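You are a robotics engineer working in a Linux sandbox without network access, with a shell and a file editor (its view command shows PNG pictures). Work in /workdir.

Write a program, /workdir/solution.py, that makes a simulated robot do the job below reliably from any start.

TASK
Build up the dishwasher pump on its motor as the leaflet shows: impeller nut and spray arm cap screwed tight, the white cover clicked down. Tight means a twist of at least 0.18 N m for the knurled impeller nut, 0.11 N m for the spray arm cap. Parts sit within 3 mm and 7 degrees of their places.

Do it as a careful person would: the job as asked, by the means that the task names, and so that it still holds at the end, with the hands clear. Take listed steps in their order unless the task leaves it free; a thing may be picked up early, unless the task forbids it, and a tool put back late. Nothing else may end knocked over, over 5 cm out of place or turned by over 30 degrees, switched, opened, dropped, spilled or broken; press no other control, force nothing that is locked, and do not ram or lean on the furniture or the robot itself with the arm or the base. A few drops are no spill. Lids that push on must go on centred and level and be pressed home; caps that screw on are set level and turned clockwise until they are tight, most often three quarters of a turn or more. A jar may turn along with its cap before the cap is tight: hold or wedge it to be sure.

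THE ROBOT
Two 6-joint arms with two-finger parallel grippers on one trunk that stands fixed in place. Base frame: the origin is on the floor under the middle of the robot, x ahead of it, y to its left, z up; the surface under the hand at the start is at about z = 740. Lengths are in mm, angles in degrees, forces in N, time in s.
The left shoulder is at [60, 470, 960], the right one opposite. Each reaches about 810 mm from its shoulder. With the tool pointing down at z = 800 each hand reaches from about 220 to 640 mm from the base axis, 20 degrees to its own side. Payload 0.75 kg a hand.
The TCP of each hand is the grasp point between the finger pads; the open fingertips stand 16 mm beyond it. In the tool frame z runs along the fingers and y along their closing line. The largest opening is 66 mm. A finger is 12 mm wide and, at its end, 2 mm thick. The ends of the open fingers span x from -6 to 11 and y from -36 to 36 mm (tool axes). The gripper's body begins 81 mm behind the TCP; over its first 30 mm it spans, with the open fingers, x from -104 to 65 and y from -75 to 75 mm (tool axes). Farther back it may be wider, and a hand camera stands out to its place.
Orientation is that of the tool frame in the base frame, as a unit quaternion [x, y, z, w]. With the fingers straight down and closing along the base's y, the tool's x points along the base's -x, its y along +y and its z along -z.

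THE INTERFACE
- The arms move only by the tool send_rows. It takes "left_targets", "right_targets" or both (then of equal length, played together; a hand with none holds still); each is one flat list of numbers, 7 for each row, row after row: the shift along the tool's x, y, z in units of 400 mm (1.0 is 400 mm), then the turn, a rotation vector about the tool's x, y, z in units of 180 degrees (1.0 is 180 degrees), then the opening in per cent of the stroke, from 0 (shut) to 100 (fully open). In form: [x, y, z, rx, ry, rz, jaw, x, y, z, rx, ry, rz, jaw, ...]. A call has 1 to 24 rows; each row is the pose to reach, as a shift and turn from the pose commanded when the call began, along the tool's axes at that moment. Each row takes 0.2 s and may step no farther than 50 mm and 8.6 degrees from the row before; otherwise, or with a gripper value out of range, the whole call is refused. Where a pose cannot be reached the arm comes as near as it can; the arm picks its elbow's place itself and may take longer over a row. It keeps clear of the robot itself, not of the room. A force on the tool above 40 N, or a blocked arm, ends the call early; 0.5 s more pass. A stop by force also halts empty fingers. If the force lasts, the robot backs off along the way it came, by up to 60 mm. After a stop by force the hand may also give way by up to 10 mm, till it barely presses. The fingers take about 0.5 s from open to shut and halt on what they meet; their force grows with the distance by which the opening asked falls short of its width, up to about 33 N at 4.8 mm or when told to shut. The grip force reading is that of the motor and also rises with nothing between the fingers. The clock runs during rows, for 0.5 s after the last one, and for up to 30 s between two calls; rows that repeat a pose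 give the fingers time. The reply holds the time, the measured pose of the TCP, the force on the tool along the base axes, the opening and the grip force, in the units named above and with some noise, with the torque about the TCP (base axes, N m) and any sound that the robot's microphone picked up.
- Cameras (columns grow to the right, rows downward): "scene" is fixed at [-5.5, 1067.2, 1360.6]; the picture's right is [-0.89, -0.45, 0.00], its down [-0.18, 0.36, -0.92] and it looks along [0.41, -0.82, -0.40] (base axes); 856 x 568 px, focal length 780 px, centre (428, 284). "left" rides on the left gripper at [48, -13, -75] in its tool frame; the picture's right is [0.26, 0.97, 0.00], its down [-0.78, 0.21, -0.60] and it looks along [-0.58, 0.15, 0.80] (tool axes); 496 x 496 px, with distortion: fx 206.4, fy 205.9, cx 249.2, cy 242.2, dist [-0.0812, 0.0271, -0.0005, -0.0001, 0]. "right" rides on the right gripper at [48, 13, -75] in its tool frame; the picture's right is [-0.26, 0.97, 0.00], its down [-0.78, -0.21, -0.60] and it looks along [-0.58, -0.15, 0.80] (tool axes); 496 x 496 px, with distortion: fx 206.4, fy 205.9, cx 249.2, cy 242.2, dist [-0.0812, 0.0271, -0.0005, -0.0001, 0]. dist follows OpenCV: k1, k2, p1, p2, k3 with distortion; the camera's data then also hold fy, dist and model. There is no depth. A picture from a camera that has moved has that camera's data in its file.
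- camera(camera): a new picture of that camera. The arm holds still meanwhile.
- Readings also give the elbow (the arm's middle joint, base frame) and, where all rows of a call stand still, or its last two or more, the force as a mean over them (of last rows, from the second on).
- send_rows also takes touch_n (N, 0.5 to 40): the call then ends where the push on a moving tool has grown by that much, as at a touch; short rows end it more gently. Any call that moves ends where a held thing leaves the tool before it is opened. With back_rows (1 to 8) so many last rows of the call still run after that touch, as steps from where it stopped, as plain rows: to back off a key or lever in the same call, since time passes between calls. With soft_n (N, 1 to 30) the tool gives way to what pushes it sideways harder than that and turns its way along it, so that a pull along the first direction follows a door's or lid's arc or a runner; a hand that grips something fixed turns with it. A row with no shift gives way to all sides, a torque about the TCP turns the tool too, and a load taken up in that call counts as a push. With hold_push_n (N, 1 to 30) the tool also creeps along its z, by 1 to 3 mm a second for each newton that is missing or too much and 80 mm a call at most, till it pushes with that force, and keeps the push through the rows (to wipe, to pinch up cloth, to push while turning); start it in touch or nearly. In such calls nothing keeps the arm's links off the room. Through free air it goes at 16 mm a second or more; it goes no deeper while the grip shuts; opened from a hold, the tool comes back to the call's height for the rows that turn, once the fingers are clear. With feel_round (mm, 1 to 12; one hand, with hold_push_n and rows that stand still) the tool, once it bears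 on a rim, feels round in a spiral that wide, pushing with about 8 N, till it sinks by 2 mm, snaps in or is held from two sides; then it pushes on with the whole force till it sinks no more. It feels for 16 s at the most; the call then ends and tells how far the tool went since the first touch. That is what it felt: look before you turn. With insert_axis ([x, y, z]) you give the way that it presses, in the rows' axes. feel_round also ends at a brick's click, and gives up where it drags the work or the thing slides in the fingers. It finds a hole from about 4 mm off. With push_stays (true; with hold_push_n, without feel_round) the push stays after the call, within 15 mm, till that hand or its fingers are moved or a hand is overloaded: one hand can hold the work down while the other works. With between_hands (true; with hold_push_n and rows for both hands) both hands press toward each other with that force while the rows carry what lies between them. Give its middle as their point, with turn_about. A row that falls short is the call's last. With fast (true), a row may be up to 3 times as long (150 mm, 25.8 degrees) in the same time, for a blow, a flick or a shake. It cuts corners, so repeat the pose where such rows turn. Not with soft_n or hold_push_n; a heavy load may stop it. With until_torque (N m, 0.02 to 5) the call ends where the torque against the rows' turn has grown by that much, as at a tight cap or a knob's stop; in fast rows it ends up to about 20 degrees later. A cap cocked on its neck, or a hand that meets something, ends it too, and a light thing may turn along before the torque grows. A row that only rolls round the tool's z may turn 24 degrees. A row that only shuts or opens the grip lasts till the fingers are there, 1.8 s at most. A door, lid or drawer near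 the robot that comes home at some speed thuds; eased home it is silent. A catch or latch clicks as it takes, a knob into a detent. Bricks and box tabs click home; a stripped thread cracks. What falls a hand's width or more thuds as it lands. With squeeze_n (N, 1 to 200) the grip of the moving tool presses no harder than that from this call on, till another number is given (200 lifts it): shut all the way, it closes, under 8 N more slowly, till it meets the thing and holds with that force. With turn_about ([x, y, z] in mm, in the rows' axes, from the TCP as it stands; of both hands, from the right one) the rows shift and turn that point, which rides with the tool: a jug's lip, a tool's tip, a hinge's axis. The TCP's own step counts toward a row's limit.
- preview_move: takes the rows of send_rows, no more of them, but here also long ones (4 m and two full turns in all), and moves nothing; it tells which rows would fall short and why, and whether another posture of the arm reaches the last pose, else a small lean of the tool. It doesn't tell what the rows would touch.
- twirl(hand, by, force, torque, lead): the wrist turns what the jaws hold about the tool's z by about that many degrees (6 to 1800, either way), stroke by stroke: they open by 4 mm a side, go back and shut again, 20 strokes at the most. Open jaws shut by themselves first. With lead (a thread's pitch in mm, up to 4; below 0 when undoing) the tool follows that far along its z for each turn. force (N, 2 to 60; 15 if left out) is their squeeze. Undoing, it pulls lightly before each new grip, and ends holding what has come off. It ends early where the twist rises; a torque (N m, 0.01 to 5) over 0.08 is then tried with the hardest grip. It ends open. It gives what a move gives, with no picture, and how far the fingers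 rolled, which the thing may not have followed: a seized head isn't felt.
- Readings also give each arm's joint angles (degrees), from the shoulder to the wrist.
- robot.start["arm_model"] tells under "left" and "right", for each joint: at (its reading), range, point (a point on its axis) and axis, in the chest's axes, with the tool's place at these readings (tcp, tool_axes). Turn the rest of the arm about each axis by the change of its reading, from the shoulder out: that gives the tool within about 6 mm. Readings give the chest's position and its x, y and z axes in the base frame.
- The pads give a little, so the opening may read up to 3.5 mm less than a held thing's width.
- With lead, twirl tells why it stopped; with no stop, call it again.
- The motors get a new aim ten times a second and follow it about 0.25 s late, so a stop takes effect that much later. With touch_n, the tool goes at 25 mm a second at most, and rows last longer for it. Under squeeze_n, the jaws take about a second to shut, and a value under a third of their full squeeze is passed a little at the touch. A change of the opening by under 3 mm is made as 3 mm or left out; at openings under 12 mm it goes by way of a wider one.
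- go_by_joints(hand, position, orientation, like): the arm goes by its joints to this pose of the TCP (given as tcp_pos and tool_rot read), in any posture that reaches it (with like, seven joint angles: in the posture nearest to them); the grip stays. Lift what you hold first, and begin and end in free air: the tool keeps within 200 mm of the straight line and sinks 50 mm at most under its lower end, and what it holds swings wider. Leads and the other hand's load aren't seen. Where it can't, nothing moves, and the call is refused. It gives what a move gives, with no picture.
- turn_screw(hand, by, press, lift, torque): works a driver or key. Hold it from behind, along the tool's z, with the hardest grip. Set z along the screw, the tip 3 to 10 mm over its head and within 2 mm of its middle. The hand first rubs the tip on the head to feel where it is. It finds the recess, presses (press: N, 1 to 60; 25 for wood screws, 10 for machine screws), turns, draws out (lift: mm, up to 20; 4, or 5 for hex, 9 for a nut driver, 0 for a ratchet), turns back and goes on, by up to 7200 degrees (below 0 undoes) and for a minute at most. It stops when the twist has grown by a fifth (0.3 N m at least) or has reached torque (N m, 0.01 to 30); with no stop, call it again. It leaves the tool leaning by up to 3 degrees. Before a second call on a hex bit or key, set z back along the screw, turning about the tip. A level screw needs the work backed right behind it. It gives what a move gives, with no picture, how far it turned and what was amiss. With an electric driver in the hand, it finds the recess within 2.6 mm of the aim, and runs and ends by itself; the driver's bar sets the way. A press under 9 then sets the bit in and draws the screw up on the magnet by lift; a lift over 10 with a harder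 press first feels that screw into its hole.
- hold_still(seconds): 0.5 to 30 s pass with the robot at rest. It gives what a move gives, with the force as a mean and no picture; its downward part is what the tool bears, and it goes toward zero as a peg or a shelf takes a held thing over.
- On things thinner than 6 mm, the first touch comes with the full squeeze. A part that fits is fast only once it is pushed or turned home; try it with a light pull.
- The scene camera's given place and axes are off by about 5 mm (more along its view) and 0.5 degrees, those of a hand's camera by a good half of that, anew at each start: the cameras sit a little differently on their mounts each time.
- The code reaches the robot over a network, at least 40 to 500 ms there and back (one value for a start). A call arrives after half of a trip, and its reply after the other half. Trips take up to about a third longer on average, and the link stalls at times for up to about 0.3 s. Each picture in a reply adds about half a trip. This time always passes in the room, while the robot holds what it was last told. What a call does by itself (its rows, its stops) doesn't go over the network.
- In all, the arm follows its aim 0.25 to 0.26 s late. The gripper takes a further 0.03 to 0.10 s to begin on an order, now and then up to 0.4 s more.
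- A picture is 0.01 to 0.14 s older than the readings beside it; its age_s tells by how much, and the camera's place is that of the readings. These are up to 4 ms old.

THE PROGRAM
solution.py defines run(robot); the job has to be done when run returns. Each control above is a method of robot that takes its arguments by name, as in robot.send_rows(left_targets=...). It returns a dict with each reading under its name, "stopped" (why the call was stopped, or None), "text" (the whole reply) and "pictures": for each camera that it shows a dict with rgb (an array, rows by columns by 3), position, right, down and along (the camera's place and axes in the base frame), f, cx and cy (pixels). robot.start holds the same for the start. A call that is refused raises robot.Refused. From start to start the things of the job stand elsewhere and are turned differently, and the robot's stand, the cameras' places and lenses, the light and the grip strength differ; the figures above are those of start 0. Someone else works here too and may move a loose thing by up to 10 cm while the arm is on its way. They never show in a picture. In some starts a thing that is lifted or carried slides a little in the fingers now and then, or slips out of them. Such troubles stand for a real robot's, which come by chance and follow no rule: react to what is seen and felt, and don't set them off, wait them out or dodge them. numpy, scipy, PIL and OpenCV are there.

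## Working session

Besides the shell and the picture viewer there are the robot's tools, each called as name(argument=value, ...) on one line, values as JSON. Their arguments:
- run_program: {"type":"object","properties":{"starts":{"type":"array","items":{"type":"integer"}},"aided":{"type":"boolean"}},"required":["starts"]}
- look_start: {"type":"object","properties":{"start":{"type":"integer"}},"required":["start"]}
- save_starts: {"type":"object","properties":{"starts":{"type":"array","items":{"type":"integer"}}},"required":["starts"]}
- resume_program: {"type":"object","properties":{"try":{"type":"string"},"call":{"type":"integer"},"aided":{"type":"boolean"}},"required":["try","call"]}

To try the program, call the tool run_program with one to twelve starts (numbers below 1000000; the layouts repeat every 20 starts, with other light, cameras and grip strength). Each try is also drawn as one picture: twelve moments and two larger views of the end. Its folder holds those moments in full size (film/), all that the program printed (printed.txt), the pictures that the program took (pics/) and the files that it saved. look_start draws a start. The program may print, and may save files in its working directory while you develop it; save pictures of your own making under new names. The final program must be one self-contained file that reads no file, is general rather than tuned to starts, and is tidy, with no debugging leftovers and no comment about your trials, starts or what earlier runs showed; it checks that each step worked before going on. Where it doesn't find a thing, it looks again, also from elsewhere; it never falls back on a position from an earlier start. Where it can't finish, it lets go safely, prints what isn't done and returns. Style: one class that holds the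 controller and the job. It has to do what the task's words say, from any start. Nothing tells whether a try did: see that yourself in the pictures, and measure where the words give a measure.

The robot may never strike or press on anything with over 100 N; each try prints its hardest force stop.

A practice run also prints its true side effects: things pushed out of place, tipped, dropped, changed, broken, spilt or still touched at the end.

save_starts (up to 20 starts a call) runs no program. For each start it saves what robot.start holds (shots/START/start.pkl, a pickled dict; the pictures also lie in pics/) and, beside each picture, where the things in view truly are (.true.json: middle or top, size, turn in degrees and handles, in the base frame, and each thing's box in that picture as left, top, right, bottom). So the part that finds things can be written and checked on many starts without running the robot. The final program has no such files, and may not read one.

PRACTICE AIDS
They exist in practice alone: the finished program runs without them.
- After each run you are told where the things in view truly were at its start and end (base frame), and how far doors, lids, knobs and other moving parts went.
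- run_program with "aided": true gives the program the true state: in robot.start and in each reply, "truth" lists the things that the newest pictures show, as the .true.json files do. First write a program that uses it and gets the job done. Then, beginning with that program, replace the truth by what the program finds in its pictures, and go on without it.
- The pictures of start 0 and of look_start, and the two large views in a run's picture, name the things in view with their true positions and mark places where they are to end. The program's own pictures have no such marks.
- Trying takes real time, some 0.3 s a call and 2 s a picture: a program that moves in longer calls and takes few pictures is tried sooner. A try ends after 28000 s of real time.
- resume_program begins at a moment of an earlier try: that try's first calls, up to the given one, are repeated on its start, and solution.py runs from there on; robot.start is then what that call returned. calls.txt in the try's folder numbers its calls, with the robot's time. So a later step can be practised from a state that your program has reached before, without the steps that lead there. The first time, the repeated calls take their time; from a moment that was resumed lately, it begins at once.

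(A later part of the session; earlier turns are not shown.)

```bash
cd /workdir; cat src/a_head.py src/b_model.py src/c_vision.py
```

```text
"""Builds up the dishwasher pump on its motor.

Every part is round, so it is found and measured by fitting its circles to the
edges in the hand cameras' pictures.  One Kalman filter holds the poses of the
parts together with the errors of both arms, so each picture also calibrates
the arm that took it.  Lengths are in mm, angles in degrees, forces in N.
"""
import itertools
import re
from types import SimpleNamespace as Record

import cv2
import numpy as np
from scipy.spatial.transform import Rotation

UP = np.array([0., 0., 1.])
HANDS = ('left', 'right')

# The arms.
SIDE = {'left': 1, 'right': -1}
SHOULDER = {hand: np.array([60., 470. * SIDE[hand], 960.]) for hand in HANDS}
LINKS = np.array([[0, 0, 0], [59.5, 0, 300], [0, 0, 300], [0, 0, 0], [0, 0, 199.75], [0, 0, 0]])
JOINT_AXES = (2, 1, 1, 2, 1, 2)
REACH = 588                     # shoulder to wrist, with the elbow still a little bent
# How far a command must lead each joint to move it backward and forward against friction.
LEAD = np.array([[-.17, -.3, -.88, -.17, -.22, -.15], [.17, .55, .1, .17, .2, .15]])
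LEAD_PER_MM = np.outer([-.00467, -.00172], np.eye(6)[1])        # grows with the wrist's reach
LEAST_STEP = np.array([.04, .08, .1, .1, .1, .2])               # a joint rests through smaller ones
LEARNING = np.array([.2, .5, .2, .15, .15, .1])                 # how fast the leads adapt
# Spread of an arm's errors: joint zeros, shift and tilt of its base, play at the tool.
ARM_SPREAD = np.array([1, 1, 1, 3.5, 2, 2, 4, 4, 3, .5, .5, .2, .2, .2, .6, .6, .6])

# One finger in the tool frame with the jaws shut: its sharp edges and its bulk.
FINGER_EDGES = (((-1, .01, 15.3), (4, -.09, 16.1), 5),
                ((-19.13, 4.93, -34), (-2.39, .27, 13), 30),
                ((8.95, 4.35, 12), (13.57, 13.37, -10), 25))
FINGER_HULLS = (((8, 0, 16.8), (8, 2.4, 16.8), (-1.7, 0, 15.1), (-1.7, 2.4, 15.1),
                 (-23, 6, -45), (-23, 45, -45), (17, 5, -27), (17.3, 20.5, -27)),
                tuple((x, y, z) for y in (5.5, 45) for x, z in (
                    (17, -25), (27, -30), (32, -40), (28, -52), (-22, -45), (-30, -70), (10, -70))))
BODY = np.array([(x, y, -81) for x in np.linspace(-104, 65, 15) for y in np.linspace(-75, 75, 13)])
STROKE = 66.

TABLE, TRAY, RIM = 740., 744., 752.     # heights of the table, a tray's floor and its rim
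TRAY_SPAN = np.array([158., 163.])      # from a tray's middle to that of its rim
SEEN = .28                      # least fit of an outline at which a thing counts as seen
CLEARLY_SEEN = .35              # the same, where it is not known to be

# The things, measured from the middle of their foot.
#   tubes    solid rings (inner radius, outer radius, bottom, top)
#   circles  sharp edges (radius, height); a negative radius is the edge of a hollow
#   walls    upright outlines (radius, bottom, top)
#   face     a circle on a plain upper face, and the colour there
SHAPES = {
    'motor': Record(
        tubes=((0, 62, 0, 42), (0, 69.8, 42, 46.5), (67, 69.8, 46.5, 56), (34.2, 37.7, 46.5, 70.2),
               (0, 5, 46.5, 111), (0, 3.8, 111, 123)),
        circles=((69.8, 56), (-67, 56), (37.7, 70.2), (-34.2, 70.2), (3.8, 123)),
        walls=(), face=(52, 46.5), colour='black'),
    'seal': Record(
        tubes=((5.45, 14, 1.2, 8.6),), circles=((14, 9), (14.1, 1.2), (-5.45, 8.5)),
        walls=((14.1, 1, 9),), face=(9.7, 9), colour='black'),
    'green impeller': Record(
        tubes=((5.3, 28.8, 0, 2), (5.3, 9.3, 2, 28.7)),
        circles=((29, 2.2), (9.4, 28.7), (-5.2, 28.8)),
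        walls=(), face=(20, 3), colour='green'),
    'plate': Record(
        tubes=((10.7, 46, 0, 3), (38, 40.5, 3, 8.6), (10.7, 16.7, 3, 12.4)),
        circles=((46, 3.2), (-38, 8.7), (16.7, 12.3), (-10.7, 12.7)),
        walls=(), face=(28, 3), colour='pale'),
    'washer': Record(
        tubes=((5.6, 10.6, .8, 7.7),), circles=((10.6, 8), (10.9, .8), (-6, 7.8)),
        walls=((10.7, 1, 8),), face=(8.3, 8), colour='yellow'),
    'blue impeller': Record(
        tubes=((5.3, 30, 0, 1.5), (5.3, 9.3, 1.5, 20)),
        circles=((30.1, 1.5), (9.3, 20), (-5.25, 20)),
        walls=(), face=(20, 3), colour='blue'),
    'nut': Record(
        tubes=((4.3, 12.5, .7, 11.4),), circles=((12.5, 12), (12.7, .7), (-4.25, 11.3)),
        walls=((12.5, 1, 12),), face=(8.5, 12), colour='pale'),
    'filter': Record(
        tubes=((61.5, 65.3, 0, 45),), circles=((65.3, 45), (-61.5, 45), (65.3, 0), (-61.5, 0)),
        walls=(), face=(63.3, 45), colour='pale'),
    'cover': Record(
        tubes=((0, 46.2, 0, 50), (0, 44.9, 50, 55), (8.5, 12, 55, 101.2)),
        circles=((44.9, 55), (46.3, 0), (12, 101.6), (-8.5, 101)),
        walls=((46.2, 0, 50), (12.2, 64, 100)), face=(32, 56), colour='pale'),
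    'ring': Record(
        tubes=((13.3, 19.9, 1.2, 7.7),), circles=((19.8, 8), (20.1, 1.3), (-13.3, 7.5), (-13.2, 1.2)),
        walls=((20, 1, 8),), face=(16.6, 8), colour='red'),
    'spray arm': Record(
        tubes=((13.3, 24.7, .9, 17.2),), circles=((24.7, 17.8), (-13.2, 17), (-13.3, .9)),
        walls=(), face=(19, 18), colour='pale'),
    'cap': Record(
        tubes=((0, 19.6, 2, 15), (0, 16.9, 15, 22)), circles=((16.9, 22), (19.7, 2)),
        walls=((19.7, 2, 15),), face=(13.5, 22), colour='black'),
}
SHAPES['lower ring'] = SHAPES['upper ring'] = SHAPES.pop('ring')
BLADE_EDGE = np.linspace((32, 17, 13), (140, 11, 13), 28)       # of the spray arm
BLADE_HEADING = 15              # set down like this, the blades stay clear of both trays

# The parts in the leaflet's order.
#   width, grip   how wide the part is between the pads, and the fingertips' height over its foot
#   onto, mouth   what it goes over, and the height at which it begins to
#   let_go, seat  heights of its foot when the fingers open, and when it is in place
PARTS = {name: Record(**dict(zip(('hand', 'width', 'grip', 'squeeze', 'onto', 'mouth', 'let_go', 'seat'), row)))
         for name, *row in (
             ('seal', 'left', 28, 1, 10, 'motor', 123, 62, 46),
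             ('green impeller', 'left', 19, 17, 20, 'motor', 123, 60, 55),
             ('plate', 'left', 33.5, 5, 20, 'motor', 84, 73, 70),
             ('washer', 'left', 22, .5, 20, 'motor', 123, 88, 84),
             ('blue impeller', 'left', 18.5, 13, 20, 'motor', 123, 96, 92),
             ('nut', 'left', 25.5, 2, 20, 'motor', 123, 118.5, 112),
             ('filter', 'left', 3.8, 29, 20, 'motor', 56, 47.5, 46),
             ('cover', 'right', 25, 62, 30, 'motor', 86, 77.5, 74),
             ('lower ring', 'right', 40, .5, 20, 'cover', 176, 137, 133),
             ('spray arm', 'right', 50, 4, 25, 'cover', 176, 144, 141),
             ('upper ring', 'right', 40, .5, 20, 'cover', 176, 162, 159),
             ('cap', 'right', 39.5, 4, 20, 'cover', 177, 173.5, 167))}
# How a threaded part is run down and how it is tightened: the squeezes that take hold of it, and the
# twist (N m) that ends a stroke.  The cap is taken softly, as a side force pulls the cover off its catch.
THREADS = {'nut': (((200,), .21), ((200,), .21)),
           'cap': (((3,), .07), ((6, 200), .16))}

# The corners of the part of the table on which the motor and each hand's parts can be.
REGIONS = {'motor': ((230, -230), (730, 230)), 'left': ((200, -180), (780, 560)), 'right': ((200, -600), (780, 180))}
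# Where each hand looks from (x, y to its own side, z, lean), first and when something is missing.
SURVEY = ((380, 140, 960, 0), (540, 130, 980, 15), (560, 380, 980, 0), (380, 400, 960, 0))
SEARCH = ((300, 250, 980, 0), (470, 260, 960, 0), (580, 250, 960, 15), (420, 30, 990, 15),
          (480, 480, 960, 0))
PARK = (300, 420, 1000, 20)
ATTEMPTS = 7                    # for each part


class Trouble(Exception):
    """A step did not go as it should; lost names a thing whose place is now in doubt."""

    def __init__(self, message, lost=None):
        super().__init__(message)
        self.lost = lost


def radius_of(name):
    return max(tube[1] for tube in SHAPES[name].tubes)


def top_of(name):
    return max(tube[3] for tube in SHAPES[name].tubes)


def turn(vector):
    """Rotation matrix of a rotation vector."""
    return cv2.Rodrigues(np.radians(np.asarray(vector, float)))[0]


def turn_of(matrix):
    """Rotation vector of a rotation matrix."""
    return Rotation.from_matrix(matrix).as_rotvec(degrees=True)


def pointing(heading, lean):
    """Tool axes with the fingers down, their tips leaning out along the heading."""
    return turn([0, 0, heading]) @ turn([0, 180 - lean, 0])


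def bearing(hand, place):
    """Heading from a hand's shoulder to a place."""
    away = place - SHOULDER[hand]
    return np.degrees(np.arctan2(away[1], away[0]))


def stretch(hand, place, axes):
    """Distance from shoulder to wrist with the tool at this pose."""
    return np.linalg.norm(place - axes @ LINKS[4] - SHOULDER[hand])


def least_lean(hand, place, heading=None):
    """How far the tool has to lean to reach a place."""
    heading = bearing(hand, place) if heading is None else heading
    return next((lean for lean in range(60) if stretch(hand, place, pointing(heading, lean)) <= REACH), 60)


def unit(vectors):
    return vectors / (np.linalg.norm(vectors, axis=-1, keepdims=True) + 1e-12)


def circle(radius, height, count):
    angle = np.arange(count) * 2 * np.pi / count
    return np.c_[radius * np.cos(angle), radius * np.sin(angle), np.full(count, height)]


def sample(image, pixels, mode=cv2.INTER_LINEAR):
    """The image at a two-dimensional array of pixel positions."""
    return cv2.remap(image, pixels.astype(np.float32), None, mode)


def edge_field(image):
    """Each pixel's edge direction, as its doubled angle, fading to zero off an edge."""
    gx = cv2.Sobel(image, cv2.CV_32F, 1, 0, scale=1 / 8)
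    gy = cv2.Sobel(image, cv2.CV_32F, 0, 1, scale=1 / 8)
    power = (gx * gx + gy * gy).mean(2)
    field = np.dstack([(gx * gx - gy * gy).mean(2), 2 * (gx * gy).mean(2)])
    return field / (cv2.dilate(power, np.ones((3, 3), np.uint8)) + 2.5)[..., None]


def doubled(normals):
    return np.stack([normals[..., 0] ** 2 - normals[..., 1] ** 2,
                     2 * normals[..., 0] * normals[..., 1]], -1)


def square_grid(half):
    return np.dstack(np.meshgrid(*[np.arange(-half, half + 1.)] * 2))


def correlate(field, normals, weights):
    """How well the edges around each pixel agree with a pattern of weighted normals."""
    kernel = doubled(normals) * weights[..., None]
    return sum(cv2.filter2D(field[..., k], -1, kernel[..., k], borderType=cv2.BORDER_CONSTANT) for k in (0, 1))


def blocked(points, eye, tubes, margin):
    """Whether the tubes, shrunk by the margin, stand between each point and the eye."""
    ray = eye - points
    rise = np.where(np.abs(ray[:, 2]) < 1e-6, 1e-6, ray[:, 2])
    a = (ray[:, :2] ** 2).sum(1) + 1e-12
    b = (points[:, :2] * ray[:, :2]).sum(1)
    c = (points[:, :2] ** 2).sum(1)
    hit = np.zeros(len(points), bool)
    for inner, outer, bottom, top in tubes:
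        ends = np.sort(np.clip((np.array([[bottom + margin], [top - margin]]) - points[:, 2]) / rise,
                               0, 1), 0)
        along = np.vstack([ends, np.clip(-b / a, *ends)])
        radius = np.sqrt(np.maximum(a * along ** 2 + 2 * b * along + c, 0))
        hit |= ((ends[1] > ends[0]) & (radius[2] < outer - margin)
                & (radius[:2].max(0) > (inner + margin if inner else -1)))
    return hit


def behind_blades(points, eye):
    """Whether the spray arm's blades stand between each point and the eye."""
    share = (BLADE_EDGE[0, 2] - points[:, 2]) / (eye[2] - points[:, 2] + 1e-9)
    out, aside, _ = np.abs(points + share[:, None] * (eye - points)).T
    return (share > 0) & (share < 1) & (out > 16) & (out < 150) & (aside < 22 - out / 18)


class PumpBuilder:
    """The robot's controller and the job."""

    def __init__(self, robot):
        self.robot = robot
        self.reply = robot.start
        # The belief: a block of errors for each arm, then place and tilt of each thing.
        sizes = [(hand, len(ARM_SPREAD)) for hand in HANDS] + [(name, 5) for name in SHAPES]
        ends = np.cumsum([size for _, size in sizes])
        self.slot = {key: np.arange(end - size, end) for (key, size), end in zip(sizes, ends)}
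        self.state = np.zeros(ends[-1])
        self.cov = np.eye(ends[-1])
        self.support = {}           # what carries each known thing: 'table', 'motor' or a hand
        self.attitude = {}          # of a held thing, in the tool frame
        self.spots = {}             # where each part was last seen lying
        self.trays = {}             # middle and axes of each hand's tray
        self.stand = np.zeros(3)    # where the motor was brought to
        self.blade = 0              # heading of the spray arm
        self.done = []              # the parts that are in place
        self.clicked = False        # whether the cover is heard to be home
        self.arms = {}
        for hand in HANDS:
            self.forget(hand, 0, ARM_SPREAD)
            place, axes = self.reading(hand)
            lens_place, lens_axes = self.lens_reading(robot.start['pictures'][hand])
            mount = (axes.T @ (lens_place - place), axes.T @ lens_axes)
            self.arms[hand] = Record(given_mount=mount, mount=mount, jaw=100., last_view=None,
                                     trim=np.zeros((2, 6)), joints=self.joints(hand, place, axes))

    # ------------------------------------------------------------------ kinematics

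    @staticmethod
    def chain(hand, joints):
        """Tool pose at these joint angles, and its derivative (shift, then turn)."""
        place, axes, hinges, pivots = SHOULDER[hand], np.eye(3), [], []
        for angle, axis, link in zip(joints, JOINT_AXES, LINKS):
            hinges.append(axes[:, axis])
            pivots.append(place)
            axes = axes @ turn(np.eye(3)[axis] * angle)
            place = place + axes @ link
        return place, axes, np.c_[np.radians(np.cross(hinges, place - np.array(pivots))), hinges].T

    def solve(self, forward, hand, place, axes, joints, calm=0):
        """Joint angles near the given ones at which forward() gives the pose.

        calm keeps the forearm from rolling far where the wrist is nearly straight.
        """
        weight, calm = np.array([1, 1, 1, 3, 3, 3]), calm * np.eye(6)[3]
        for _ in range(8):
            at, frame = forward(hand, joints)[:2]
            slope = self.chain(hand, joints)[2] * weight[:, None]
            miss = np.r_[place - at, turn_of(axes @ frame.T)] * weight
            step = np.linalg.solve(slope.T @ slope + np.diag(calm + .05), slope.T @ miss - calm * joints)
            joints = joints + step / max(1, np.abs(step).max() / 20)
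            if np.abs(step).max() < .005:
                break
        return joints

    def reading(self, hand):
        return (np.array(self.reply[hand + '_tcp_pos'], float),
                Rotation.from_quat(self.reply[hand + '_tool_rot']).as_matrix())

    @staticmethod
< truncated lines 309-501 >
...ge points of a thing that the camera should see, in the thing's frame."""
        shape = SHAPES[name]
        lens_place, lens_axes = self.lens(view)
        place, axes = self.pose(name)
        eye = (lens_place - place) @ axes
        points, tangents = [], []
        for radius, height in shape.circles:
            size = abs(radius) * view.matrix[0, 0] / np.linalg.norm(eye - height * UP)
            ring = circle(abs(radius), height, int(np.clip(2.5 * size, 16, 140)))
            points.append(ring)
            tangents.append(np.cross(UP, ring) / radius)
        aside = np.hypot(*eye[:2])
        for (radius, bottom, top), side in itertools.product(shape.walls, (-1, 1)):
            count = int(.4 * (top - bottom) * view.matrix[0, 0] * aside / np.sum((eye - top * UP) ** 2))
            if aside > 1.2 * radius and count:
                angle = np.arctan2(eye[1], eye[0]) + side * np.arccos(radius / aside)
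                heights = bottom + (top - bottom) * (np.arange(count) + .5) / count
                points.append(radius * np.array([np.cos(angle), np.sin(angle), 0]) + heights[:, None] * UP)
                tangents.append(np.tile(side * UP, (count, 1)))
        points, tangents = np.vstack(points), np.vstack(tangents)
        facing = ~blocked(points, eye, shape.tubes, .25)
        points, tangents = points[facing], tangents[facing]
        world = place + points @ axes.T
        seen = sample(view.clear, self.project(view, (world - lens_place) @ lens_axes)[None],
                      cv2.INTER_NEAREST)[0] > 0
        for other in self.support:
            if other != name and seen.any():
                origin, frame = self.pose(other)
                sight = (world - origin) @ frame, (lens_place - origin) @ frame
                seen &= ~blocked(*sight, SHAPES[other].tubes, .2)
                if other == 'spray arm':
                    seen &= ~behind_blades(*sight)
        return Record(points=points[seen], tangents=tangents[seen], share=seen.mean())

    def draw(self, view, name, outline):
        (lens_place, lens_axes), (place, axes) = self.lens(view), self.pose(name)
        frame = lens_axes.T @ axes
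        return self.trace(view, outline.points @ frame.T + (place - lens_place) @ lens_axes,
                          outline.tangents @ frame.T)

    @staticmethod
    def agreement(view, pixels, normals):
        """How well the picture's edges run along each outline, from 0 to 1."""
        return (sample(view.field, pixels) * doubled(normals)).sum(2).mean(1)

    def match(self, view, drawn, cov, limit):
        """The likely change of pose that best lays an outline on the picture's edges, and its fit.

        The search covers the three ways in which the outline is least certain, up to limit pixels.
        """
        few = slice(None, None, len(drawn.pixels) // 120 + 1)
        motion = drawn.motion[few]
        root = np.linalg.cholesky(cov + 1e-6 * np.eye(6))
        _, sizes, ways = np.linalg.svd(motion.reshape(-1, 6) @ root / np.sqrt(len(motion)), False)
        spans = np.minimum(2.7 * sizes[:3] + [1, 1, 0], limit)
        pace = max(.6, np.cbrt(np.prod(np.maximum(spans, 1)) / 2000))
        grid = np.stack(np.meshgrid(*(pace * np.arange(-n, n + 1) for n in spans // pace)), -1).reshape(-1, 3)
        far = ((grid / spans) ** 2).sum(1)
        changes = (grid[far <= 1] / sizes[:3]) @ ways[:3] @ root.T
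        fits = self.agreement(view, drawn.pixels[few] + np.tensordot(changes, motion, (1, 2)), drawn.normals[few])
        best = np.argmax(fits - .05 * far[far <= 1])
        return changes[best], fits[best]

    def sensitivity(self, view, name):
        """How a thing shifts and turns in the camera's frame with each entry of the state."""
        def relative(state):
            (lens_place, lens_axes), (place, axes) = self.lens(view, state), self.pose(name, state)
            return (place - lens_place) @ lens_axes, lens_axes.T @ axes

        support = self.support[name]
        keys = {name} if support == view.hand else {name, view.hand, support} - {'table'}
        place, axes = relative(self.state)
        slope = np.zeros((6, len(self.state)))
        for index in np.concatenate([self.slot[key] for key in keys]):
            state = self.state.copy()
            state[index] += .01
            moved, turned = relative(state)
            spin = turned @ axes.T
            spin = (spin - spin.T)[[2, 0, 1], [1, 2, 0]] / 2
            slope[:, index] = 100 * np.r_[moved - place - np.cross(spin, place), np.degrees(spin)]
        return slope

    def measure(self, view, names=None, search=24):
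        """Corrects the belief by a picture of these things, or of all that are not in a hand.

        Gives the fit of each one that should be in view.
        """
        arm = self.arms[view.hand]
        if arm.last_view is not view:
            moved = 99 if arm.last_view is None else np.abs(view.joints - arm.last_view.joints).max()
            keep = .9 * np.exp(-moved / 25)
            play = self.slot[view.hand][11:]
            self.state[play] *= keep
            self.cov[play, :] *= keep
            self.cov[:, play] *= keep
            self.cov[play, play] += (1 - keep ** 2) * ARM_SPREAD[11:] ** 2
            arm.last_view = view
        fits, used = {}, {}
        for name in names or [name for name in self.support if self.support[name] not in HANDS]:
            if np.linalg.norm(self.foot(name) - self.lens(view)[0]) > 480:
                continue
            outline = self.outline(view, name)
            if len(outline.points) < (16 if outline.share > .25 else 50):
                continue
            drawn = self.draw(view, name, outline)
            outline.slope = self.sensitivity(view, name)
            change, fits[name] = self.match(view, drawn, outline.slope @ self.cov @ outline.slope.T, search)
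            if fits[name] > SEEN:
                outline.miss = drawn.slope @ change
                used[name] = outline
        start, prior = self.state.copy(), np.linalg.inv(self.cov)
        info = prior
        for window in (None, 3, 2, 1.5, 1.5) if used else ():
            info, pull = prior.copy(), prior @ (start - self.state)
            for name, outline in used.items():
                drawn = self.draw(view, name, outline)
                if window:
                    miss, weight = self.find_edges(view, drawn, window)
                else:
                    miss, weight = outline.miss, np.full(len(outline.miss), .5)
                weight = weight * min(1, 40 / len(weight)) / .4 ** 2
                # Blur makes a thing look a little larger or smaller; that swelling is solved away.
                slope = np.c_[drawn.slope, np.ones(len(miss)), miss]
                sums = slope.T @ (slope * weight[:, None])
                sums -= np.outer(sums[6], sums[6]) / (sums[6, 6] + 1 / .25 ** 2)
                info += outline.slope.T @ sums[:6, :6] @ outline.slope
                pull += outline.slope.T @ sums[:6, 7]
            self.state = self.state + np.linalg.solve(info, pull)
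        self.cov = np.linalg.inv(info)
        for name, outline in used.items():
            fits[name] = self.fit_of(view, name, outline)
        return fits

    def fit_of(self, view, name, outline=None):
        """How well a picture shows a thing just where it is believed to be."""
        outline = outline or self.outline(view, name)
        if len(outline.points) < 16:
            return 0
        drawn = self.draw(view, name, outline)
        return self.agreement(view, drawn.pixels[None], drawn.normals)[0]

    def follow(self, view, name):
        """Measures a part anew where the picture shows that it has shifted.  Gives its fit."""
        fit = self.fit_of(view, name)
        for slack in (1, 4):
            kept = self.state.copy(), self.cov.copy()
            self.doubt(name, slack)
            better = self.measure(view, [name]).get(name, 0)
            if better > max(fit + .1, SEEN):
                fit = better
            else:
                self.state, self.cov = kept
        return fit

    # ------------------------------------------------------------------ finding

    def colour_fits(self, view, name):
        """Whether the picture has a thing's colour where the thing is believed to be."""
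        shape, place = SHAPES[name], self.foot(name)
        lens_place, lens_axes = self.lens(view)
        colours = []
        for ring in (shape.face, (1.3 * radius_of(name) + 8, 0)):
            pixels = self.project(view, (place + circle(*ring, 32) - lens_place) @ lens_axes)[None]
            free = sample(view.clear, pixels, cv2.INTER_NEAREST) > 0
            if not free.any():
                return False
            colours.append(np.median(sample(view.image, pixels)[free], 0) + 1)
        (red, green, blue), light = colours[0], colours[0].sum() / colours[1].sum()
        grey = colours[0].max() < 1.28 * colours[0].min()
        if self.support[name] == 'motor' and name not in ('filter', 'cap') and shape.colour in ('black', 'pale'):
            return grey                 # there it is no darker or lighter than what lies around it
        return {'black': grey and light < .78,
                'pale': grey and light > .95,
                'green': green > 1.1 * max(red, blue),
                'blue': blue > 1.45 * red and blue > 1.2 * green,
                'yellow': blue < .8 * green and .95 * green < red < 1.33 * green and light > .8,
                'red': red > 1.33 * max(green, blue)}[shape.colour]

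    def from_above(self, view, low, high, height, cell):
        """The edges that a picture shows in a level rectangle with these corners."""
        lens_place, lens_axes = self.lens(view)
        plane = lens_axes.T @ np.c_[[cell, 0, 0], [0, cell, 0], np.r_[low, height] - lens_place]
        maps = cv2.initUndistortRectifyMap(view.matrix, view.dist, np.linalg.inv(plane), np.eye(3),
                                           tuple(((high - low) / cell).astype(int)), cv2.CV_32FC1)
        field = edge_field(cv2.remap(view.image, *maps, cv2.INTER_LINEAR))
        return field * cv2.remap(view.clear, *maps, cv2.INTER_NEAREST)[..., None]

    def candidates(self, view, name):
        """Places on the table where the picture shows circles like the thing's."""
        low, high = np.array(REGIONS[PARTS[name].hand if name in PARTS else name])
        mark = self.landmark(name)
        shape, cell, margin = SHAPES[mark], 1.25, radius_of(name) + 5
        ground = TRAY if name != 'motor' else TABLE if mark == name else TABLE + PARTS[mark].seat
        votes = 0
        for height in {height for _, height in shape.circles}:
            field = self.from_above(view, low - margin, high + margin, ground + height, cell)
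            for radius in (abs(r) / cell for r, z in shape.circles if z == height):
                grid = square_grid(int(radius) + 2)
                band = np.exp(-(np.linalg.norm(grid, axis=2) - radius) ** 2)
                votes = votes + correlate(field, unit(grid), band / band.sum() * np.sqrt(radius))
        peaks = np.argwhere((votes == cv2.dilate(votes, np.ones((9, 9), np.uint8))) & (votes > 0))
        peaks = peaks[np.argsort(-votes[tuple(peaks.T)])]
        places = low - margin + cell * peaks[:40, ::-1]
        return places[((places > low) & (places < high)).all(1)][:15]

    def find_tray(self, views):
        """Middle and axes of the tray whose rim a hand's pictures show best."""
        low, high = np.array(REGIONS[views[0].hand])
        cell = 2.5
        field = sum(self.from_above(view, low - 30, high + 30, RIM - 2, cell) for view in views)
        grid = cell * square_grid(int(np.linalg.norm(TRAY_SPAN) / cell) + 4)

        def fit(heading):
            axes = turn([0, 0, heading])[:2, :2]
            beyond = np.abs(grid @ axes) - TRAY_SPAN
            votes = correlate(field, axes.T[beyond.argmax(2)], np.exp(-(beyond.max(2) / 5) ** 2))
            _, score, _, peak = cv2.minMaxLoc(votes)
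            return score, low - 30 + cell * np.array(peak), axes

        return max(map(fit, np.arange(-90, 90, 1.5)), key=lambda result: result[0])[1:]

    def find(self, name, views):
        """Searches the pictures for a thing that stands free of the known ones, and measures it."""
        kept = self.state.copy(), self.cov.copy(), dict(self.support)
        taken = [(self.foot(other)[:2], .8 * (radius_of(other) + radius_of(name)))
                 for other in self.support if other != name and self.support[other] == 'table']
        mark, sightings = self.landmark(name), []
        for view in views:
            for place in self.candidates(view, name):
                if any(np.linalg.norm(place - middle) < least for middle, least in taken):
                    continue
                self.lay(name, place, 40)
                outline = self.outline(view, mark)
                share = outline.share * (1 if mark == name else 2)      # the stack hides half of its landmark
                if len(outline.points) >= 12 and share > .5 and self.colour_fits(view, mark):
                    fit = self.match(view, self.draw(view, mark, outline), np.diag([1, 1, 1, 0, 0, 0]), 2)[1]
                    if fit > SEEN:
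                        sightings.append(Record(view=view, place=place, score=(fit - SEEN) * share))
        for sighting in sightings:
            near = [s for s in sightings if np.linalg.norm(s.place - sighting.place) < 30]
            sighting.backing = 2 * sighting.score + sum(
                max([s.score for s in near if s.view is view], default=0) for view in views)
        best = max(sightings, key=lambda sighting: sighting.backing, default=None)
        if best is None or best.score < .15:
            self.state, self.cov, self.support = kept
            return False
        self.lay(name, best.place, 40)
        self.measure(best.view, [mark], search=3)
        for view in views:
            if view is not best.view:
                self.measure(view, [mark])
        if name == 'spray arm':
            self.find_blades(views)
        return True

    def find_blades(self, views):
        """Finds the direction in which the spray arm lies."""
        points = np.vstack([BLADE_EDGE * [x, y, 1] for x in (-1, 1) for y in (-1, 1)])
        hub, lenses = self.foot('spray arm'), [self.lens(view) for view in views]

        def fit(heading):
            axes, total = turn([0, 0, heading]), 0
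            for view, (lens_place, lens_axes) in zip(views, lenses):
                drawn = self.trace(view, (hub + points @ axes.T - lens_place) @ lens_axes,
                                   np.tile(axes[:, 0] @ lens_axes, (len(points), 1)))
                free = sample(view.clear, drawn.pixels[None], cv2.INTER_NEAREST)[0]
                total += self.agreement(view, drawn.pixels[None], drawn.normals * free[:, None])[0]
            return total

        self.blade = max(bearing(views[0].hand, hub) + np.arange(-90, 90, .5), key=fit)
```

```bash
cd /workdir; cat src/b_model.py; sed -n 1,135p src/c_vision.py
```

```text
class PumpBuilder:
    """The robot's controller and the job."""

    def __init__(self, robot):
        self.robot = robot
        self.reply = robot.start
        # The belief: a block of errors for each arm, then place and tilt of each thing.
        sizes = [(hand, len(ARM_SPREAD)) for hand in HANDS] + [(name, 5) for name in SHAPES]
        ends = np.cumsum([size for _, size in sizes])
        self.slot = {key: np.arange(end - size, end) for (key, size), end in zip(sizes, ends)}
        self.state = np.zeros(ends[-1])
        self.cov = np.eye(ends[-1])
        self.support = {}           # what carries each known thing: 'table', 'motor' or a hand
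        self.attitude = {}          # of a held thing, in the tool frame
        self.spots = {}             # where each part was last seen lying
        self.trays = {}             # middle and axes of each hand's tray
        self.stand = np.zeros(3)    # where the motor was brought to
        self.blade = 0              # heading of the spray arm
        self.done = []              # the parts that are in place
        self.clicked = False        # whether the cover is heard to be home
        self.arms = {}
        for hand in HANDS:
            self.forget(hand, 0, ARM_SPREAD)
            place, axes = self.reading(hand)
            lens_place, lens_axes = self.lens_reading(robot.start['pictures'][hand])
            mount = (axes.T @ (lens_place - place), axes.T @ lens_axes)
            self.arms[hand] = Record(given_mount=mount, mount=mount, jaw=100., last_view=None,
                                     trim=np.zeros((2, 6)), joints=self.joints(hand, place, axes))

    # ------------------------------------------------------------------ kinematics

    @staticmethod
    def chain(hand, joints):
        """Tool pose at these joint angles, and its derivative (shift, then turn)."""
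        place, axes, hinges, pivots = SHOULDER[hand], np.eye(3), [], []
        for angle, axis, link in zip(joints, JOINT_AXES, LINKS):
            hinges.append(axes[:, axis])
            pivots.append(place)
            axes = axes @ turn(np.eye(3)[axis] * angle)
            place = place + axes @ link
        return place, axes, np.c_[np.radians(np.cross(hinges, place - np.array(pivots))), hinges].T

    def solve(self, forward, hand, place, axes, joints, calm=0):
        """Joint angles near the given ones at which forward() gives the pose.

        calm keeps the forearm from rolling far where the wrist is nearly straight.
        """
        weight, calm = np.array([1, 1, 1, 3, 3, 3]), calm * np.eye(6)[3]
        for _ in range(8):
            at, frame = forward(hand, joints)[:2]
            slope = self.chain(hand, joints)[2] * weight[:, None]
            miss = np.r_[place - at, turn_of(axes @ frame.T)] * weight
            step = np.linalg.solve(slope.T @ slope + np.diag(calm + .05), slope.T @ miss - calm * joints)
            joints = joints + step / max(1, np.abs(step).max() / 20)
            if np.abs(step).max() < .005:
                break
        return joints

    def reading(self, hand):
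        return (np.array(self.reply[hand + '_tcp_pos'], float),
                Rotation.from_quat(self.reply[hand + '_tool_rot']).as_matrix())

    @staticmethod
    def lens_reading(picture):
        left, _, right = np.linalg.svd(np.c_[picture['right'], picture['down'], picture['along']])
        return np.array(picture['position'], float), left @ right

    def joints(self, hand, place, axes):
        """The arm's angles as read, refined by the more finely read pose."""
        sign = -SIDE[hand]
        read = np.delete(self.reply[hand + '_joint angles'], 2) * [sign, 1, 1, sign, 1, sign]
        return self.solve(self.chain, hand, place, axes, read)

    def tool(self, hand, joints=None, state=None):
        """Where the tool truly is when its joints read like this."""
        error = (self.state if state is None else state)[self.slot[hand]]
        joints = self.arms[hand].joints if joints is None else joints
        place, axes, _ = self.chain(hand, joints + error[:6])
        base = turn([error[9], error[10], 0])
        place = SHOULDER[hand] + error[6:9] + base @ (place - SHOULDER[hand])
        axes = base @ axes
        return place + axes @ error[14:17], axes @ turn(error[11:14])

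    # ------------------------------------------------------------------ belief

    def forget(self, key, value, spread):
        """Starts a block of the belief afresh."""
        slot = self.slot[key]
        self.state[slot] = value
        self.cov[slot, :] = self.cov[:, slot] = 0
        self.cov[slot, slot] = np.square(spread)

    def loosen(self, key, spread):
        self.cov[self.slot[key], self.slot[key]] += np.square(spread)

    def pose(self, name, state=None):
        """Middle of a thing's foot, and its axes."""
        state = self.state if state is None else state
        own = state[self.slot[name]]
        place, axes, support = own[:3], turn([own[3], own[4], 0]), self.support[name]
        if support in HANDS:
            origin, frame = self.tool(support, state=state)
            frame = frame @ self.attitude[name]
            return origin + frame @ place, frame @ axes
        if name == 'spray arm':
            axes = axes @ turn([0, 0, self.blade])
        return place + (state[self.slot['motor']][:3] if support == 'motor' else 0), axes

    def foot(self, name):
        return self.pose(name)[0]

    def on_motor(self):
        return [name for name in PARTS if self.support.get(name) == 'motor']

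    def landmark(self, name):
        """What shows best where a thing is: the motor is hidden once the filter is on."""
        return 'filter' if name == 'motor' and 'filter' in self.on_motor() else name

    def beyond_rim(self, points):
        """How far outside the nearest tray each point lies; below zero it is in the tray."""
        return np.min([(np.abs((points[..., :2] - middle) @ axes) - TRAY_SPAN).max(-1)
                       for middle, axes in self.trays.values()], 0)

    def lay(self, name, place, spread):
        """Notes a thing as standing loose near this place, on a tray or on the table."""
        self.support[name] = 'table'
        on_tray = name in PARTS and (PARTS[name].hand not in self.trays or self.beyond_rim(place) < 0)
        height, tilt = (.01, .1) if name == 'motor' else (1.5, 1) if self.spots else (1.2, .1)
        self.forget(name, [place[0], place[1], TRAY if on_tray else TABLE, 0, 0],
                    [spread, spread, height, tilt, tilt])

    def set_on_motor(self, name, height):
        self.support[name] = 'motor'
        self.forget(name, [0, 0, height, 0, 0], [.5, .5, .5, .3, .3])

    # ------------------------------------------------------------------ pictures

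    def view_of(self, hand, picture):
        """Prepares a hand camera's picture; its camera data are the arm's newest reading."""
        arm = self.arms[hand]
        place, axes = self.lens_reading(picture)
        axes = axes @ arm.given_mount[1].T
        place = place - axes @ arm.given_mount[0]
        arm.joints = self.joints(hand, place, axes)
        image = cv2.GaussianBlur(picture['rgb'].astype(np.float32), (0, 0), .7)
        view = Record(hand=hand, joints=arm.joints, image=image, field=edge_field(image),
                      gap=self.reply[hand + '_finger_gap'],
                      matrix=np.array([[picture['f'], 0, picture['cx']],
                                       [0, picture.get('fy', picture['f']), picture['cy']], [0, 0, 1]]),
                      dist=np.array(picture.get('dist', np.zeros(5)), float))
        view.clear = self.clear_of_fingers(view)
        return view

    def lens(self, view, state=None):
        place, axes = self.tool(view.hand, view.joints, state)
        offset, frame = self.arms[view.hand].mount
        return place + axes @ offset, axes @ frame

    @staticmethod
    def project(view, points):
        """Pixels of points given in the camera's frame."""
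        k1, k2, p1, p2, _ = view.dist
        depth = np.maximum(points[..., 2], .3 * np.hypot(points[..., 0], points[..., 1]) + 1e-6)
        x, y = points[..., 0] / depth, points[..., 1] / depth
        square = x * x + y * y
        gain = 1 + k1 * square + k2 * square ** 2
        bent = np.stack([x * gain + 2 * p1 * x * y + p2 * (square + 2 * x * x),
                         y * gain + 2 * p2 * x * y + p1 * (square + 2 * y * y)], -1)
        return bent * view.matrix.diagonal()[:2] + view.matrix[:2, 2]

    def trace(self, view, points, tangents):
        """Edge points in the picture: their pixels and normals, and how they move (in all, and
        along the normals) per mm of shift and degree of turn about the camera's axes."""
        pixels = self.project(view, points)
        shift = np.stack([self.project(view, points + step) - pixels for step in np.eye(3) * .01], -1) * 100
        along = unit(np.einsum('nij,nj->ni', shift, tangents))
        normals = np.c_[-along[:, 1], along[:, 0]]
        motion = np.dstack([shift, np.radians(np.cross(points[:, None], shift))])
        return Record(pixels=pixels, normals=normals, motion=motion,
                      slope=np.einsum('ni,nij->nj', normals, motion))

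    def clear_of_fingers(self, view):
        """Mask of the pixels that the gripper leaves free."""
        offset, frame = self.arms[view.hand].mount
        mask = np.ones(view.image.shape[:2], np.uint8)
        share = np.linspace(0, 1, 12)[:, None, None, None]
        for side, hull in itertools.product((-1, 1), FINGER_HULLS):
            corners = ((np.array(hull) + [0, view.gap / 2, 0]) * [1, side, 1] - offset) @ frame
            points = (corners[:, None] * share + corners * (1 - share)).reshape(-1, 3)
            points = points[points[:, 2] > .45 * np.hypot(points[:, 0], points[:, 1])]
            if len(points) > 2:
                outline = cv2.convexHull(self.project(view, points).round().astype(np.int32))
                cv2.fillConvexPoly(mask, outline, 0)
        mask[int(.87 * len(mask)):] = 0
        return cv2.erode(mask, np.ones((7, 7), np.uint8), borderValue=0)

    @staticmethod
    def find_edges(view, drawn, window, falling=False):
        """Distance along each normal to the nearest clear edge, and a weight for it."""
        pixels, normals = drawn.pixels, drawn.normals
        steps = np.arange(-window - 1, window + 1.1, .5)
        line = pixels[:, None] + steps[:, None] * normals[:, None]
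        across = np.c_[-normals[:, 1], normals[:, 0]][:, None]
        profile = sum(sample(view.image, line + k * across, cv2.INTER_CUBIC) for k in (-1, 0, 1)) / 3
        change = profile[:, 2:] - profile[:, :-2]
        strength = -change.mean(2) if falling else np.sqrt((change ** 2).mean(2))
        before, here, after = strength[:, :-2], strength[:, 1:-1], strength[:, 2:]
        steps = steps[2:-2]
        peaks = np.where((here >= before) & (here > after) & (here > 1.5), here, 0)
        best = np.argmax(np.sqrt(peaks) * np.exp(-(steps / window) ** 2), 1)
        before, here, after, peak = (a[np.arange(len(best)), best] for a in (before, here, after, peaks))
        offset = steps[best] + .25 * np.clip((before - after) / (before - 2 * here + after - 1e-6), -1, 1)
        return offset, np.minimum(peak / 8, 1) / (1 + (offset / (.35 * window)) ** 2)

    def calibrate_mount(self, views):
        """Finds how a camera sits on its hand from the outlines of the open fingers."""
        arm = self.arms[views[0].hand]
        offset, frame = arm.given_mount

        def outline(view, offset, frame):
            points, tangents = [], []
            for side, (start, end, count) in itertools.product((-1, 1), FINGER_EDGES):
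                line = (np.linspace(start, end, count) + [0, view.gap / 2, 0]) * [1, side, 1]
                points.append(line)
                tangents.append(np.gradient(line, axis=0) * side)
            return (np.vstack(points) - offset) @ frame, np.vstack(tangents) @ frame

        shifts = np.array(list(itertools.product(*(np.arange(-n, n + .1, .8) for n in (10, 8, 14)))))
        contrast = 0
        for view in views[-2:]:
            points, tangents = outline(view, offset, frame)
            normals = self.trace(view, points, tangents).normals
            pixels = self.project(view, points + shifts[:, None])
            grey = np.log(view.image.mean(2) + 30)
            step = sample(grey, pixels - 2 * normals) - sample(grey, pixels + 2 * normals)
            contrast = contrast + np.clip(step, -.2, .6).mean(1)
        error = np.r_[shifts[contrast.argmax()], 0, 0, 0]
        prior = np.diag(1 / np.square([3, 3, 3, .3, .3, .3]))
        for window in (4, 3, 2, 1.5, 1.5, None):
            axes = frame @ turn(-error[3:])
            arm.mount = (offset - axes @ error[:3], axes)
            if window:
                info, pull = prior.copy(), -prior @ error
                for view in views:
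                    drawn = self.trace(view, *outline(view, *arm.mount))
                    miss, weight = self.find_edges(view, drawn, window, falling=True)
                    info += 3 * drawn.slope.T @ (drawn.slope * weight[:, None])
                    pull += 3 * drawn.slope.T @ (miss * weight)
                error = error + np.linalg.solve(info, pull)
        for view in views:
            view.clear = self.clear_of_fingers(view)

    # ------------------------------------------------------------------ measuring

    def outline(self, view, name):
        """The edge points of a thing that the camera should see, in the thing's frame."""
        shape = SHAPES[name]
        lens_place, lens_axes = self.lens(view)
        place, axes = self.pose(name)
        eye = (lens_place - place) @ axes
        points, tangents = [], []
        for radius, height in shape.circles:
            size = abs(radius) * view.matrix[0, 0] / np.linalg.norm(eye - height * UP)
            ring = circle(abs(radius), height, int(np.clip(2.5 * size, 16, 140)))
            points.append(ring)
            tangents.append(np.cross(UP, ring) / radius)
        aside = np.hypot(*eye[:2])
        for (radius, bottom, top), side in itertools.product(shape.walls, (-1, 1)):
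            count = int(.4 * (top - bottom) * view.matrix[0, 0] * aside / np.sum((eye - top * UP) ** 2))
            if aside > 1.2 * radius and count:
```

```bash
cd /workdir; cat src/d_motion.py
```

```text
    # ------------------------------------------------------------------ moving

    def call(self, control, **arguments):
        """Runs one control of the robot and takes in its readings.  Gives the reason for a stop."""
        try:
            self.reply = getattr(self.robot, control)(**arguments)
        except self.robot.Refused as refusal:
            raise Trouble(f'a move was refused: {refusal}') from refusal
        self.listen(self.reply)
        for hand, arm in self.arms.items():
            arm.joints = self.joints(hand, *self.reading(hand))
        return self.reply['stopped']

    def listen(self, reply):
        """The cover snaps as it goes home, and pops as it comes off."""
        for sound in re.findall(r'snap|pop', reply['text'].partition('heard')[2]):
            self.clicked = sound == 'snap'

    def drive(self, hand, joints, touching=False):
        """Takes an arm to these angles, leading each joint by its friction.

        What the joints miss by in free air corrects the leads.
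        """
        arm, sign = self.arms[hand], -SIDE[hand]
        place, axes, _ = self.chain(hand, joints)
        reach = np.hypot(*(place - axes @ LINKS[4] - SHOULDER[hand])[:2])
        backward, forward = LEAD + LEAD_PER_MM * reach + arm.trim
        way = np.clip((joints - arm.joints) / LEAST_STEP, -1, 1)
        aim = joints + (forward + backward) / 2 + way * (forward - backward) / 2
        place, axes, _ = self.chain(hand, aim)
        stopped = self.call('go_by_joints', hand=hand, position=place.tolist(),
                            orientation=Rotation.from_matrix(axes).as_quat().tolist(),
                            like=np.insert(aim * [sign, 1, 1, sign, 1, sign], 2, 0).tolist())
        if stopped:
            raise Trouble(stopped)
        if not touching:
            miss = np.clip(joints - arm.joints, -.5, .5) * [way == -1, way == 1]
            arm.trim = np.clip(arm.trim + LEARNING * miss, -.8, .8)

    def relax(self, hand):
        """Lets an arm rest where it has got to, pressing on nothing."""
        self.drive(hand, self.arms[hand].joints)

    def move(self, hand, place, axes, step=120, touching=False):
        """Takes the tool along a straight line to a pose, drawn in wherever that is out of reach."""
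        start, frame = self.tool(hand)
        swing = turn_of(frame.T @ axes)
        count = int(max(np.linalg.norm(place - start) / step, np.linalg.norm(swing) / 30)) + 1
        for share in np.arange(1, count + 1) / count:
            goal = start + share * (place - start), frame @ turn(share * swing)
            while stretch(hand, *goal) > REACH + 9:
                goal[0][:2] += unit(SHOULDER[hand][:2] - goal[0][:2]) / 2
            self.drive(hand, self.solve(self.tool, hand, *goal, self.arms[hand].joints, calm=.06), touching)

    def settle(self, hand, place, axes):
        """Moves to a pose close by, several times if friction keeps the tool from getting there."""
        for _ in range(5):
            self.move(hand, place, axes, touching=True)
            if (np.abs(self.tool(hand)[0] - place) < (.7, .7, 1.5)).all():
                break

    def send(self, hand, rolls, **options):
        """Sends rows that only roll the tool and work its jaws.  Gives the reason for a stop."""
        rows = [float(x) for roll in rolls for x in (0, 0, 0, 0, 0, roll / 180, self.arms[hand].jaw)]
        return self.call('send_rows', **{hand + '_targets': rows}, **options)

    def set_jaws(self, hand, gap, **options):
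        jaw = float(np.clip(100 * gap / STROKE, 0, 100))
        if jaw != self.arms[hand].jaw or options:
            self.relax(hand)
            self.arms[hand].jaw = jaw
            self.send(hand, [0, 0], **options)

    def gap(self, hand):
        return self.reply[hand + '_finger_gap']

    @staticmethod
    def nearest_hand(place):
        return min(HANDS, key=lambda hand: np.linalg.norm(place - SHOULDER[hand]))

    def held(self, hand):
        return next((name for name, support in self.support.items() if support == hand), None)

    def safe_height(self, hand):
        """Height at which the tool, with what it holds, passes over everything."""
        held = self.held(hand)
        hang = max(18, self.tool(hand)[0][2] - self.foot(held)[2] if held else 0)
        tops = [self.foot(name)[2] + top_of(name) for name in self.support if name != held]
        return max(tops + [TABLE + top_of('motor')] + [TABLE + PARTS[n].seat + top_of(n) for n in self.done]) + hang + 24

    def above(self, hand, place, axes):
        """A pose raised to a safe height."""
        return np.r_[place[:2], max(place[2], self.safe_height(hand))], axes

    def rise(self, hand):
        if self.tool(hand)[0][2] < self.safe_height(hand) - 5:
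            self.move(hand, *self.above(hand, *self.tool(hand)), step=50)

    def travel(self, hand, place, axes, step=120):
        """Goes up, across and down to a pose; an empty hand opens wide on the way."""
        self.rise(hand)
        if not self.held(hand):
            self.set_jaws(hand, STROKE)
        if place[2] < self.safe_height(hand) - 5:
            self.move(hand, *self.above(hand, place, axes))
        self.move(hand, place, axes, step=step)

    def station(self, hand, x, y, z, lean):
        place = np.array([x, y * SIDE[hand], z], float)
        self.travel(hand, place, pointing(bearing(hand, place), lean))

    def take_turn(self, hand):
        """Parks the other hand, if it is not parked yet."""
        other = HANDS[hand == 'left']
        if np.linalg.norm(self.tool(other)[0] - np.multiply(PARK[:3], [1, SIDE[other], 1])) > 60:
            self.station(other, *PARK)

    # ------------------------------------------------------------------ looking

    def picture(self, hand):
        reply = self.robot.camera(camera=hand)
        self.listen(reply)
        return self.view_of(hand, reply['pictures'][hand])

    def doubt(self, name, slack):
        """Allows that a thing has shifted by about so many mm, in the ways that it can."""
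        ways = {'table': (1, 1, 0, 0, 0), 'motor': (.15, .15, 1, .7, .7)}.get(self.support[name], (.8, .3, 1, .5, 2))
        self.loosen(name, slack * np.array(ways))

    def check(self, view, name, slack):
        """Makes sure that a picture shows a thing within about so many mm of its believed place."""
        self.doubt(name, slack)
        if self.measure(view).get(self.landmark(name), 0) < SEEN:
            raise Trouble(f'the {name} is not where it was', name)

    def survey(self):
        """Looks over the table with both hands and finds the motor and the parts."""
        for hand in reversed(HANDS):
            views = []
            for station in SURVEY:
                self.station(hand, *station)
                views.append(self.picture(hand))
            self.station(hand, *PARK)
            self.calibrate_mount(views)
            names = [name for name in PARTS if PARTS[name].hand == hand] + ['motor'] * ('motor' not in self.support)
            for name in sorted(names, key=lambda n: (SHAPES[n].colour in ('pale', 'black'), -radius_of(n))):
                self.find(name, views)
            for view in views:
                self.measure(view)
            self.trays[hand] = self.find_tray(views)
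            for name in names:
                if name in PARTS and name in self.support and self.beyond_rim(self.foot(name)) > 0:
                    self.find(name, views)      # once more, at the height of the table
        self.spots = {name: self.foot(name) for name in self.support if name in PARTS}

    def search_table(self, name, near):
        """Looks for a thing on the table from more and more places.  Gives whether it is found."""
        hand = self.nearest_hand(near) if name == 'motor' else PARTS[name].hand
        x, y = near[0], near[1] * SIDE[hand]
        lean = least_lean(hand, np.r_[near[:2], 980])
        stations = sorted(SURVEY + SEARCH, key=lambda station: np.hypot(station[0] - x, station[1] - y))
        self.take_turn(hand)
        views = []
        for station in [(x, y, 980, lean)] * (lean < 35) + stations:
            self.station(hand, *station)
            views.append(self.picture(hand))
            self.measure(views[-1])
            if self.find(name, views[-3:]):
                return True
        return False

    def search_stack(self, name):
        """Looks for a part at any height on the shaft or tower.  Gives whether it is found."""
        part, hand = PARTS[name], PARTS[name].hand
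        place = np.r_[self.foot('motor')[:2], max(TABLE + part.mouth + top_of(name) + 35, self.safe_height(hand))]
        self.take_turn(hand)
        self.travel(hand, place, pointing(bearing(hand, place), least_lean(hand, place)))
        view = self.picture(hand)
        self.check(view, 'motor', 4)

        def fit(height):
            self.set_on_motor(name, height)
            return self.fit_of(view, name)

        seated = fit(part.seat)
        self.set_on_motor(name, max(np.arange(part.seat, part.mouth + 6), key=fit))
        best = self.follow(view, name)
        if best < CLEARLY_SEEN or not self.colour_fits(view, name):
            del self.support[name]
        elif seated > .6 * best:
            self.set_on_motor(name, part.seat)
        return name in self.support

    def search(self, name):
        """Finds a thing whose place is in doubt."""
        near = self.foot(name) if name in self.support else self.spots.get(name, np.array([450, 0, TABLE]))
        if name == 'motor':
            found = self.search_table(name, near)
        else:
            self.support.pop(name, None)
            at_motor = np.hypot(*(near - self.foot('motor'))[:2]) < 100
            found = at_motor and self.search_stack(name) or self.search_table(name, near) or self.search_stack(name)
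        if not found:
            raise Trouble(f'the {name} is nowhere to be seen', name)
```

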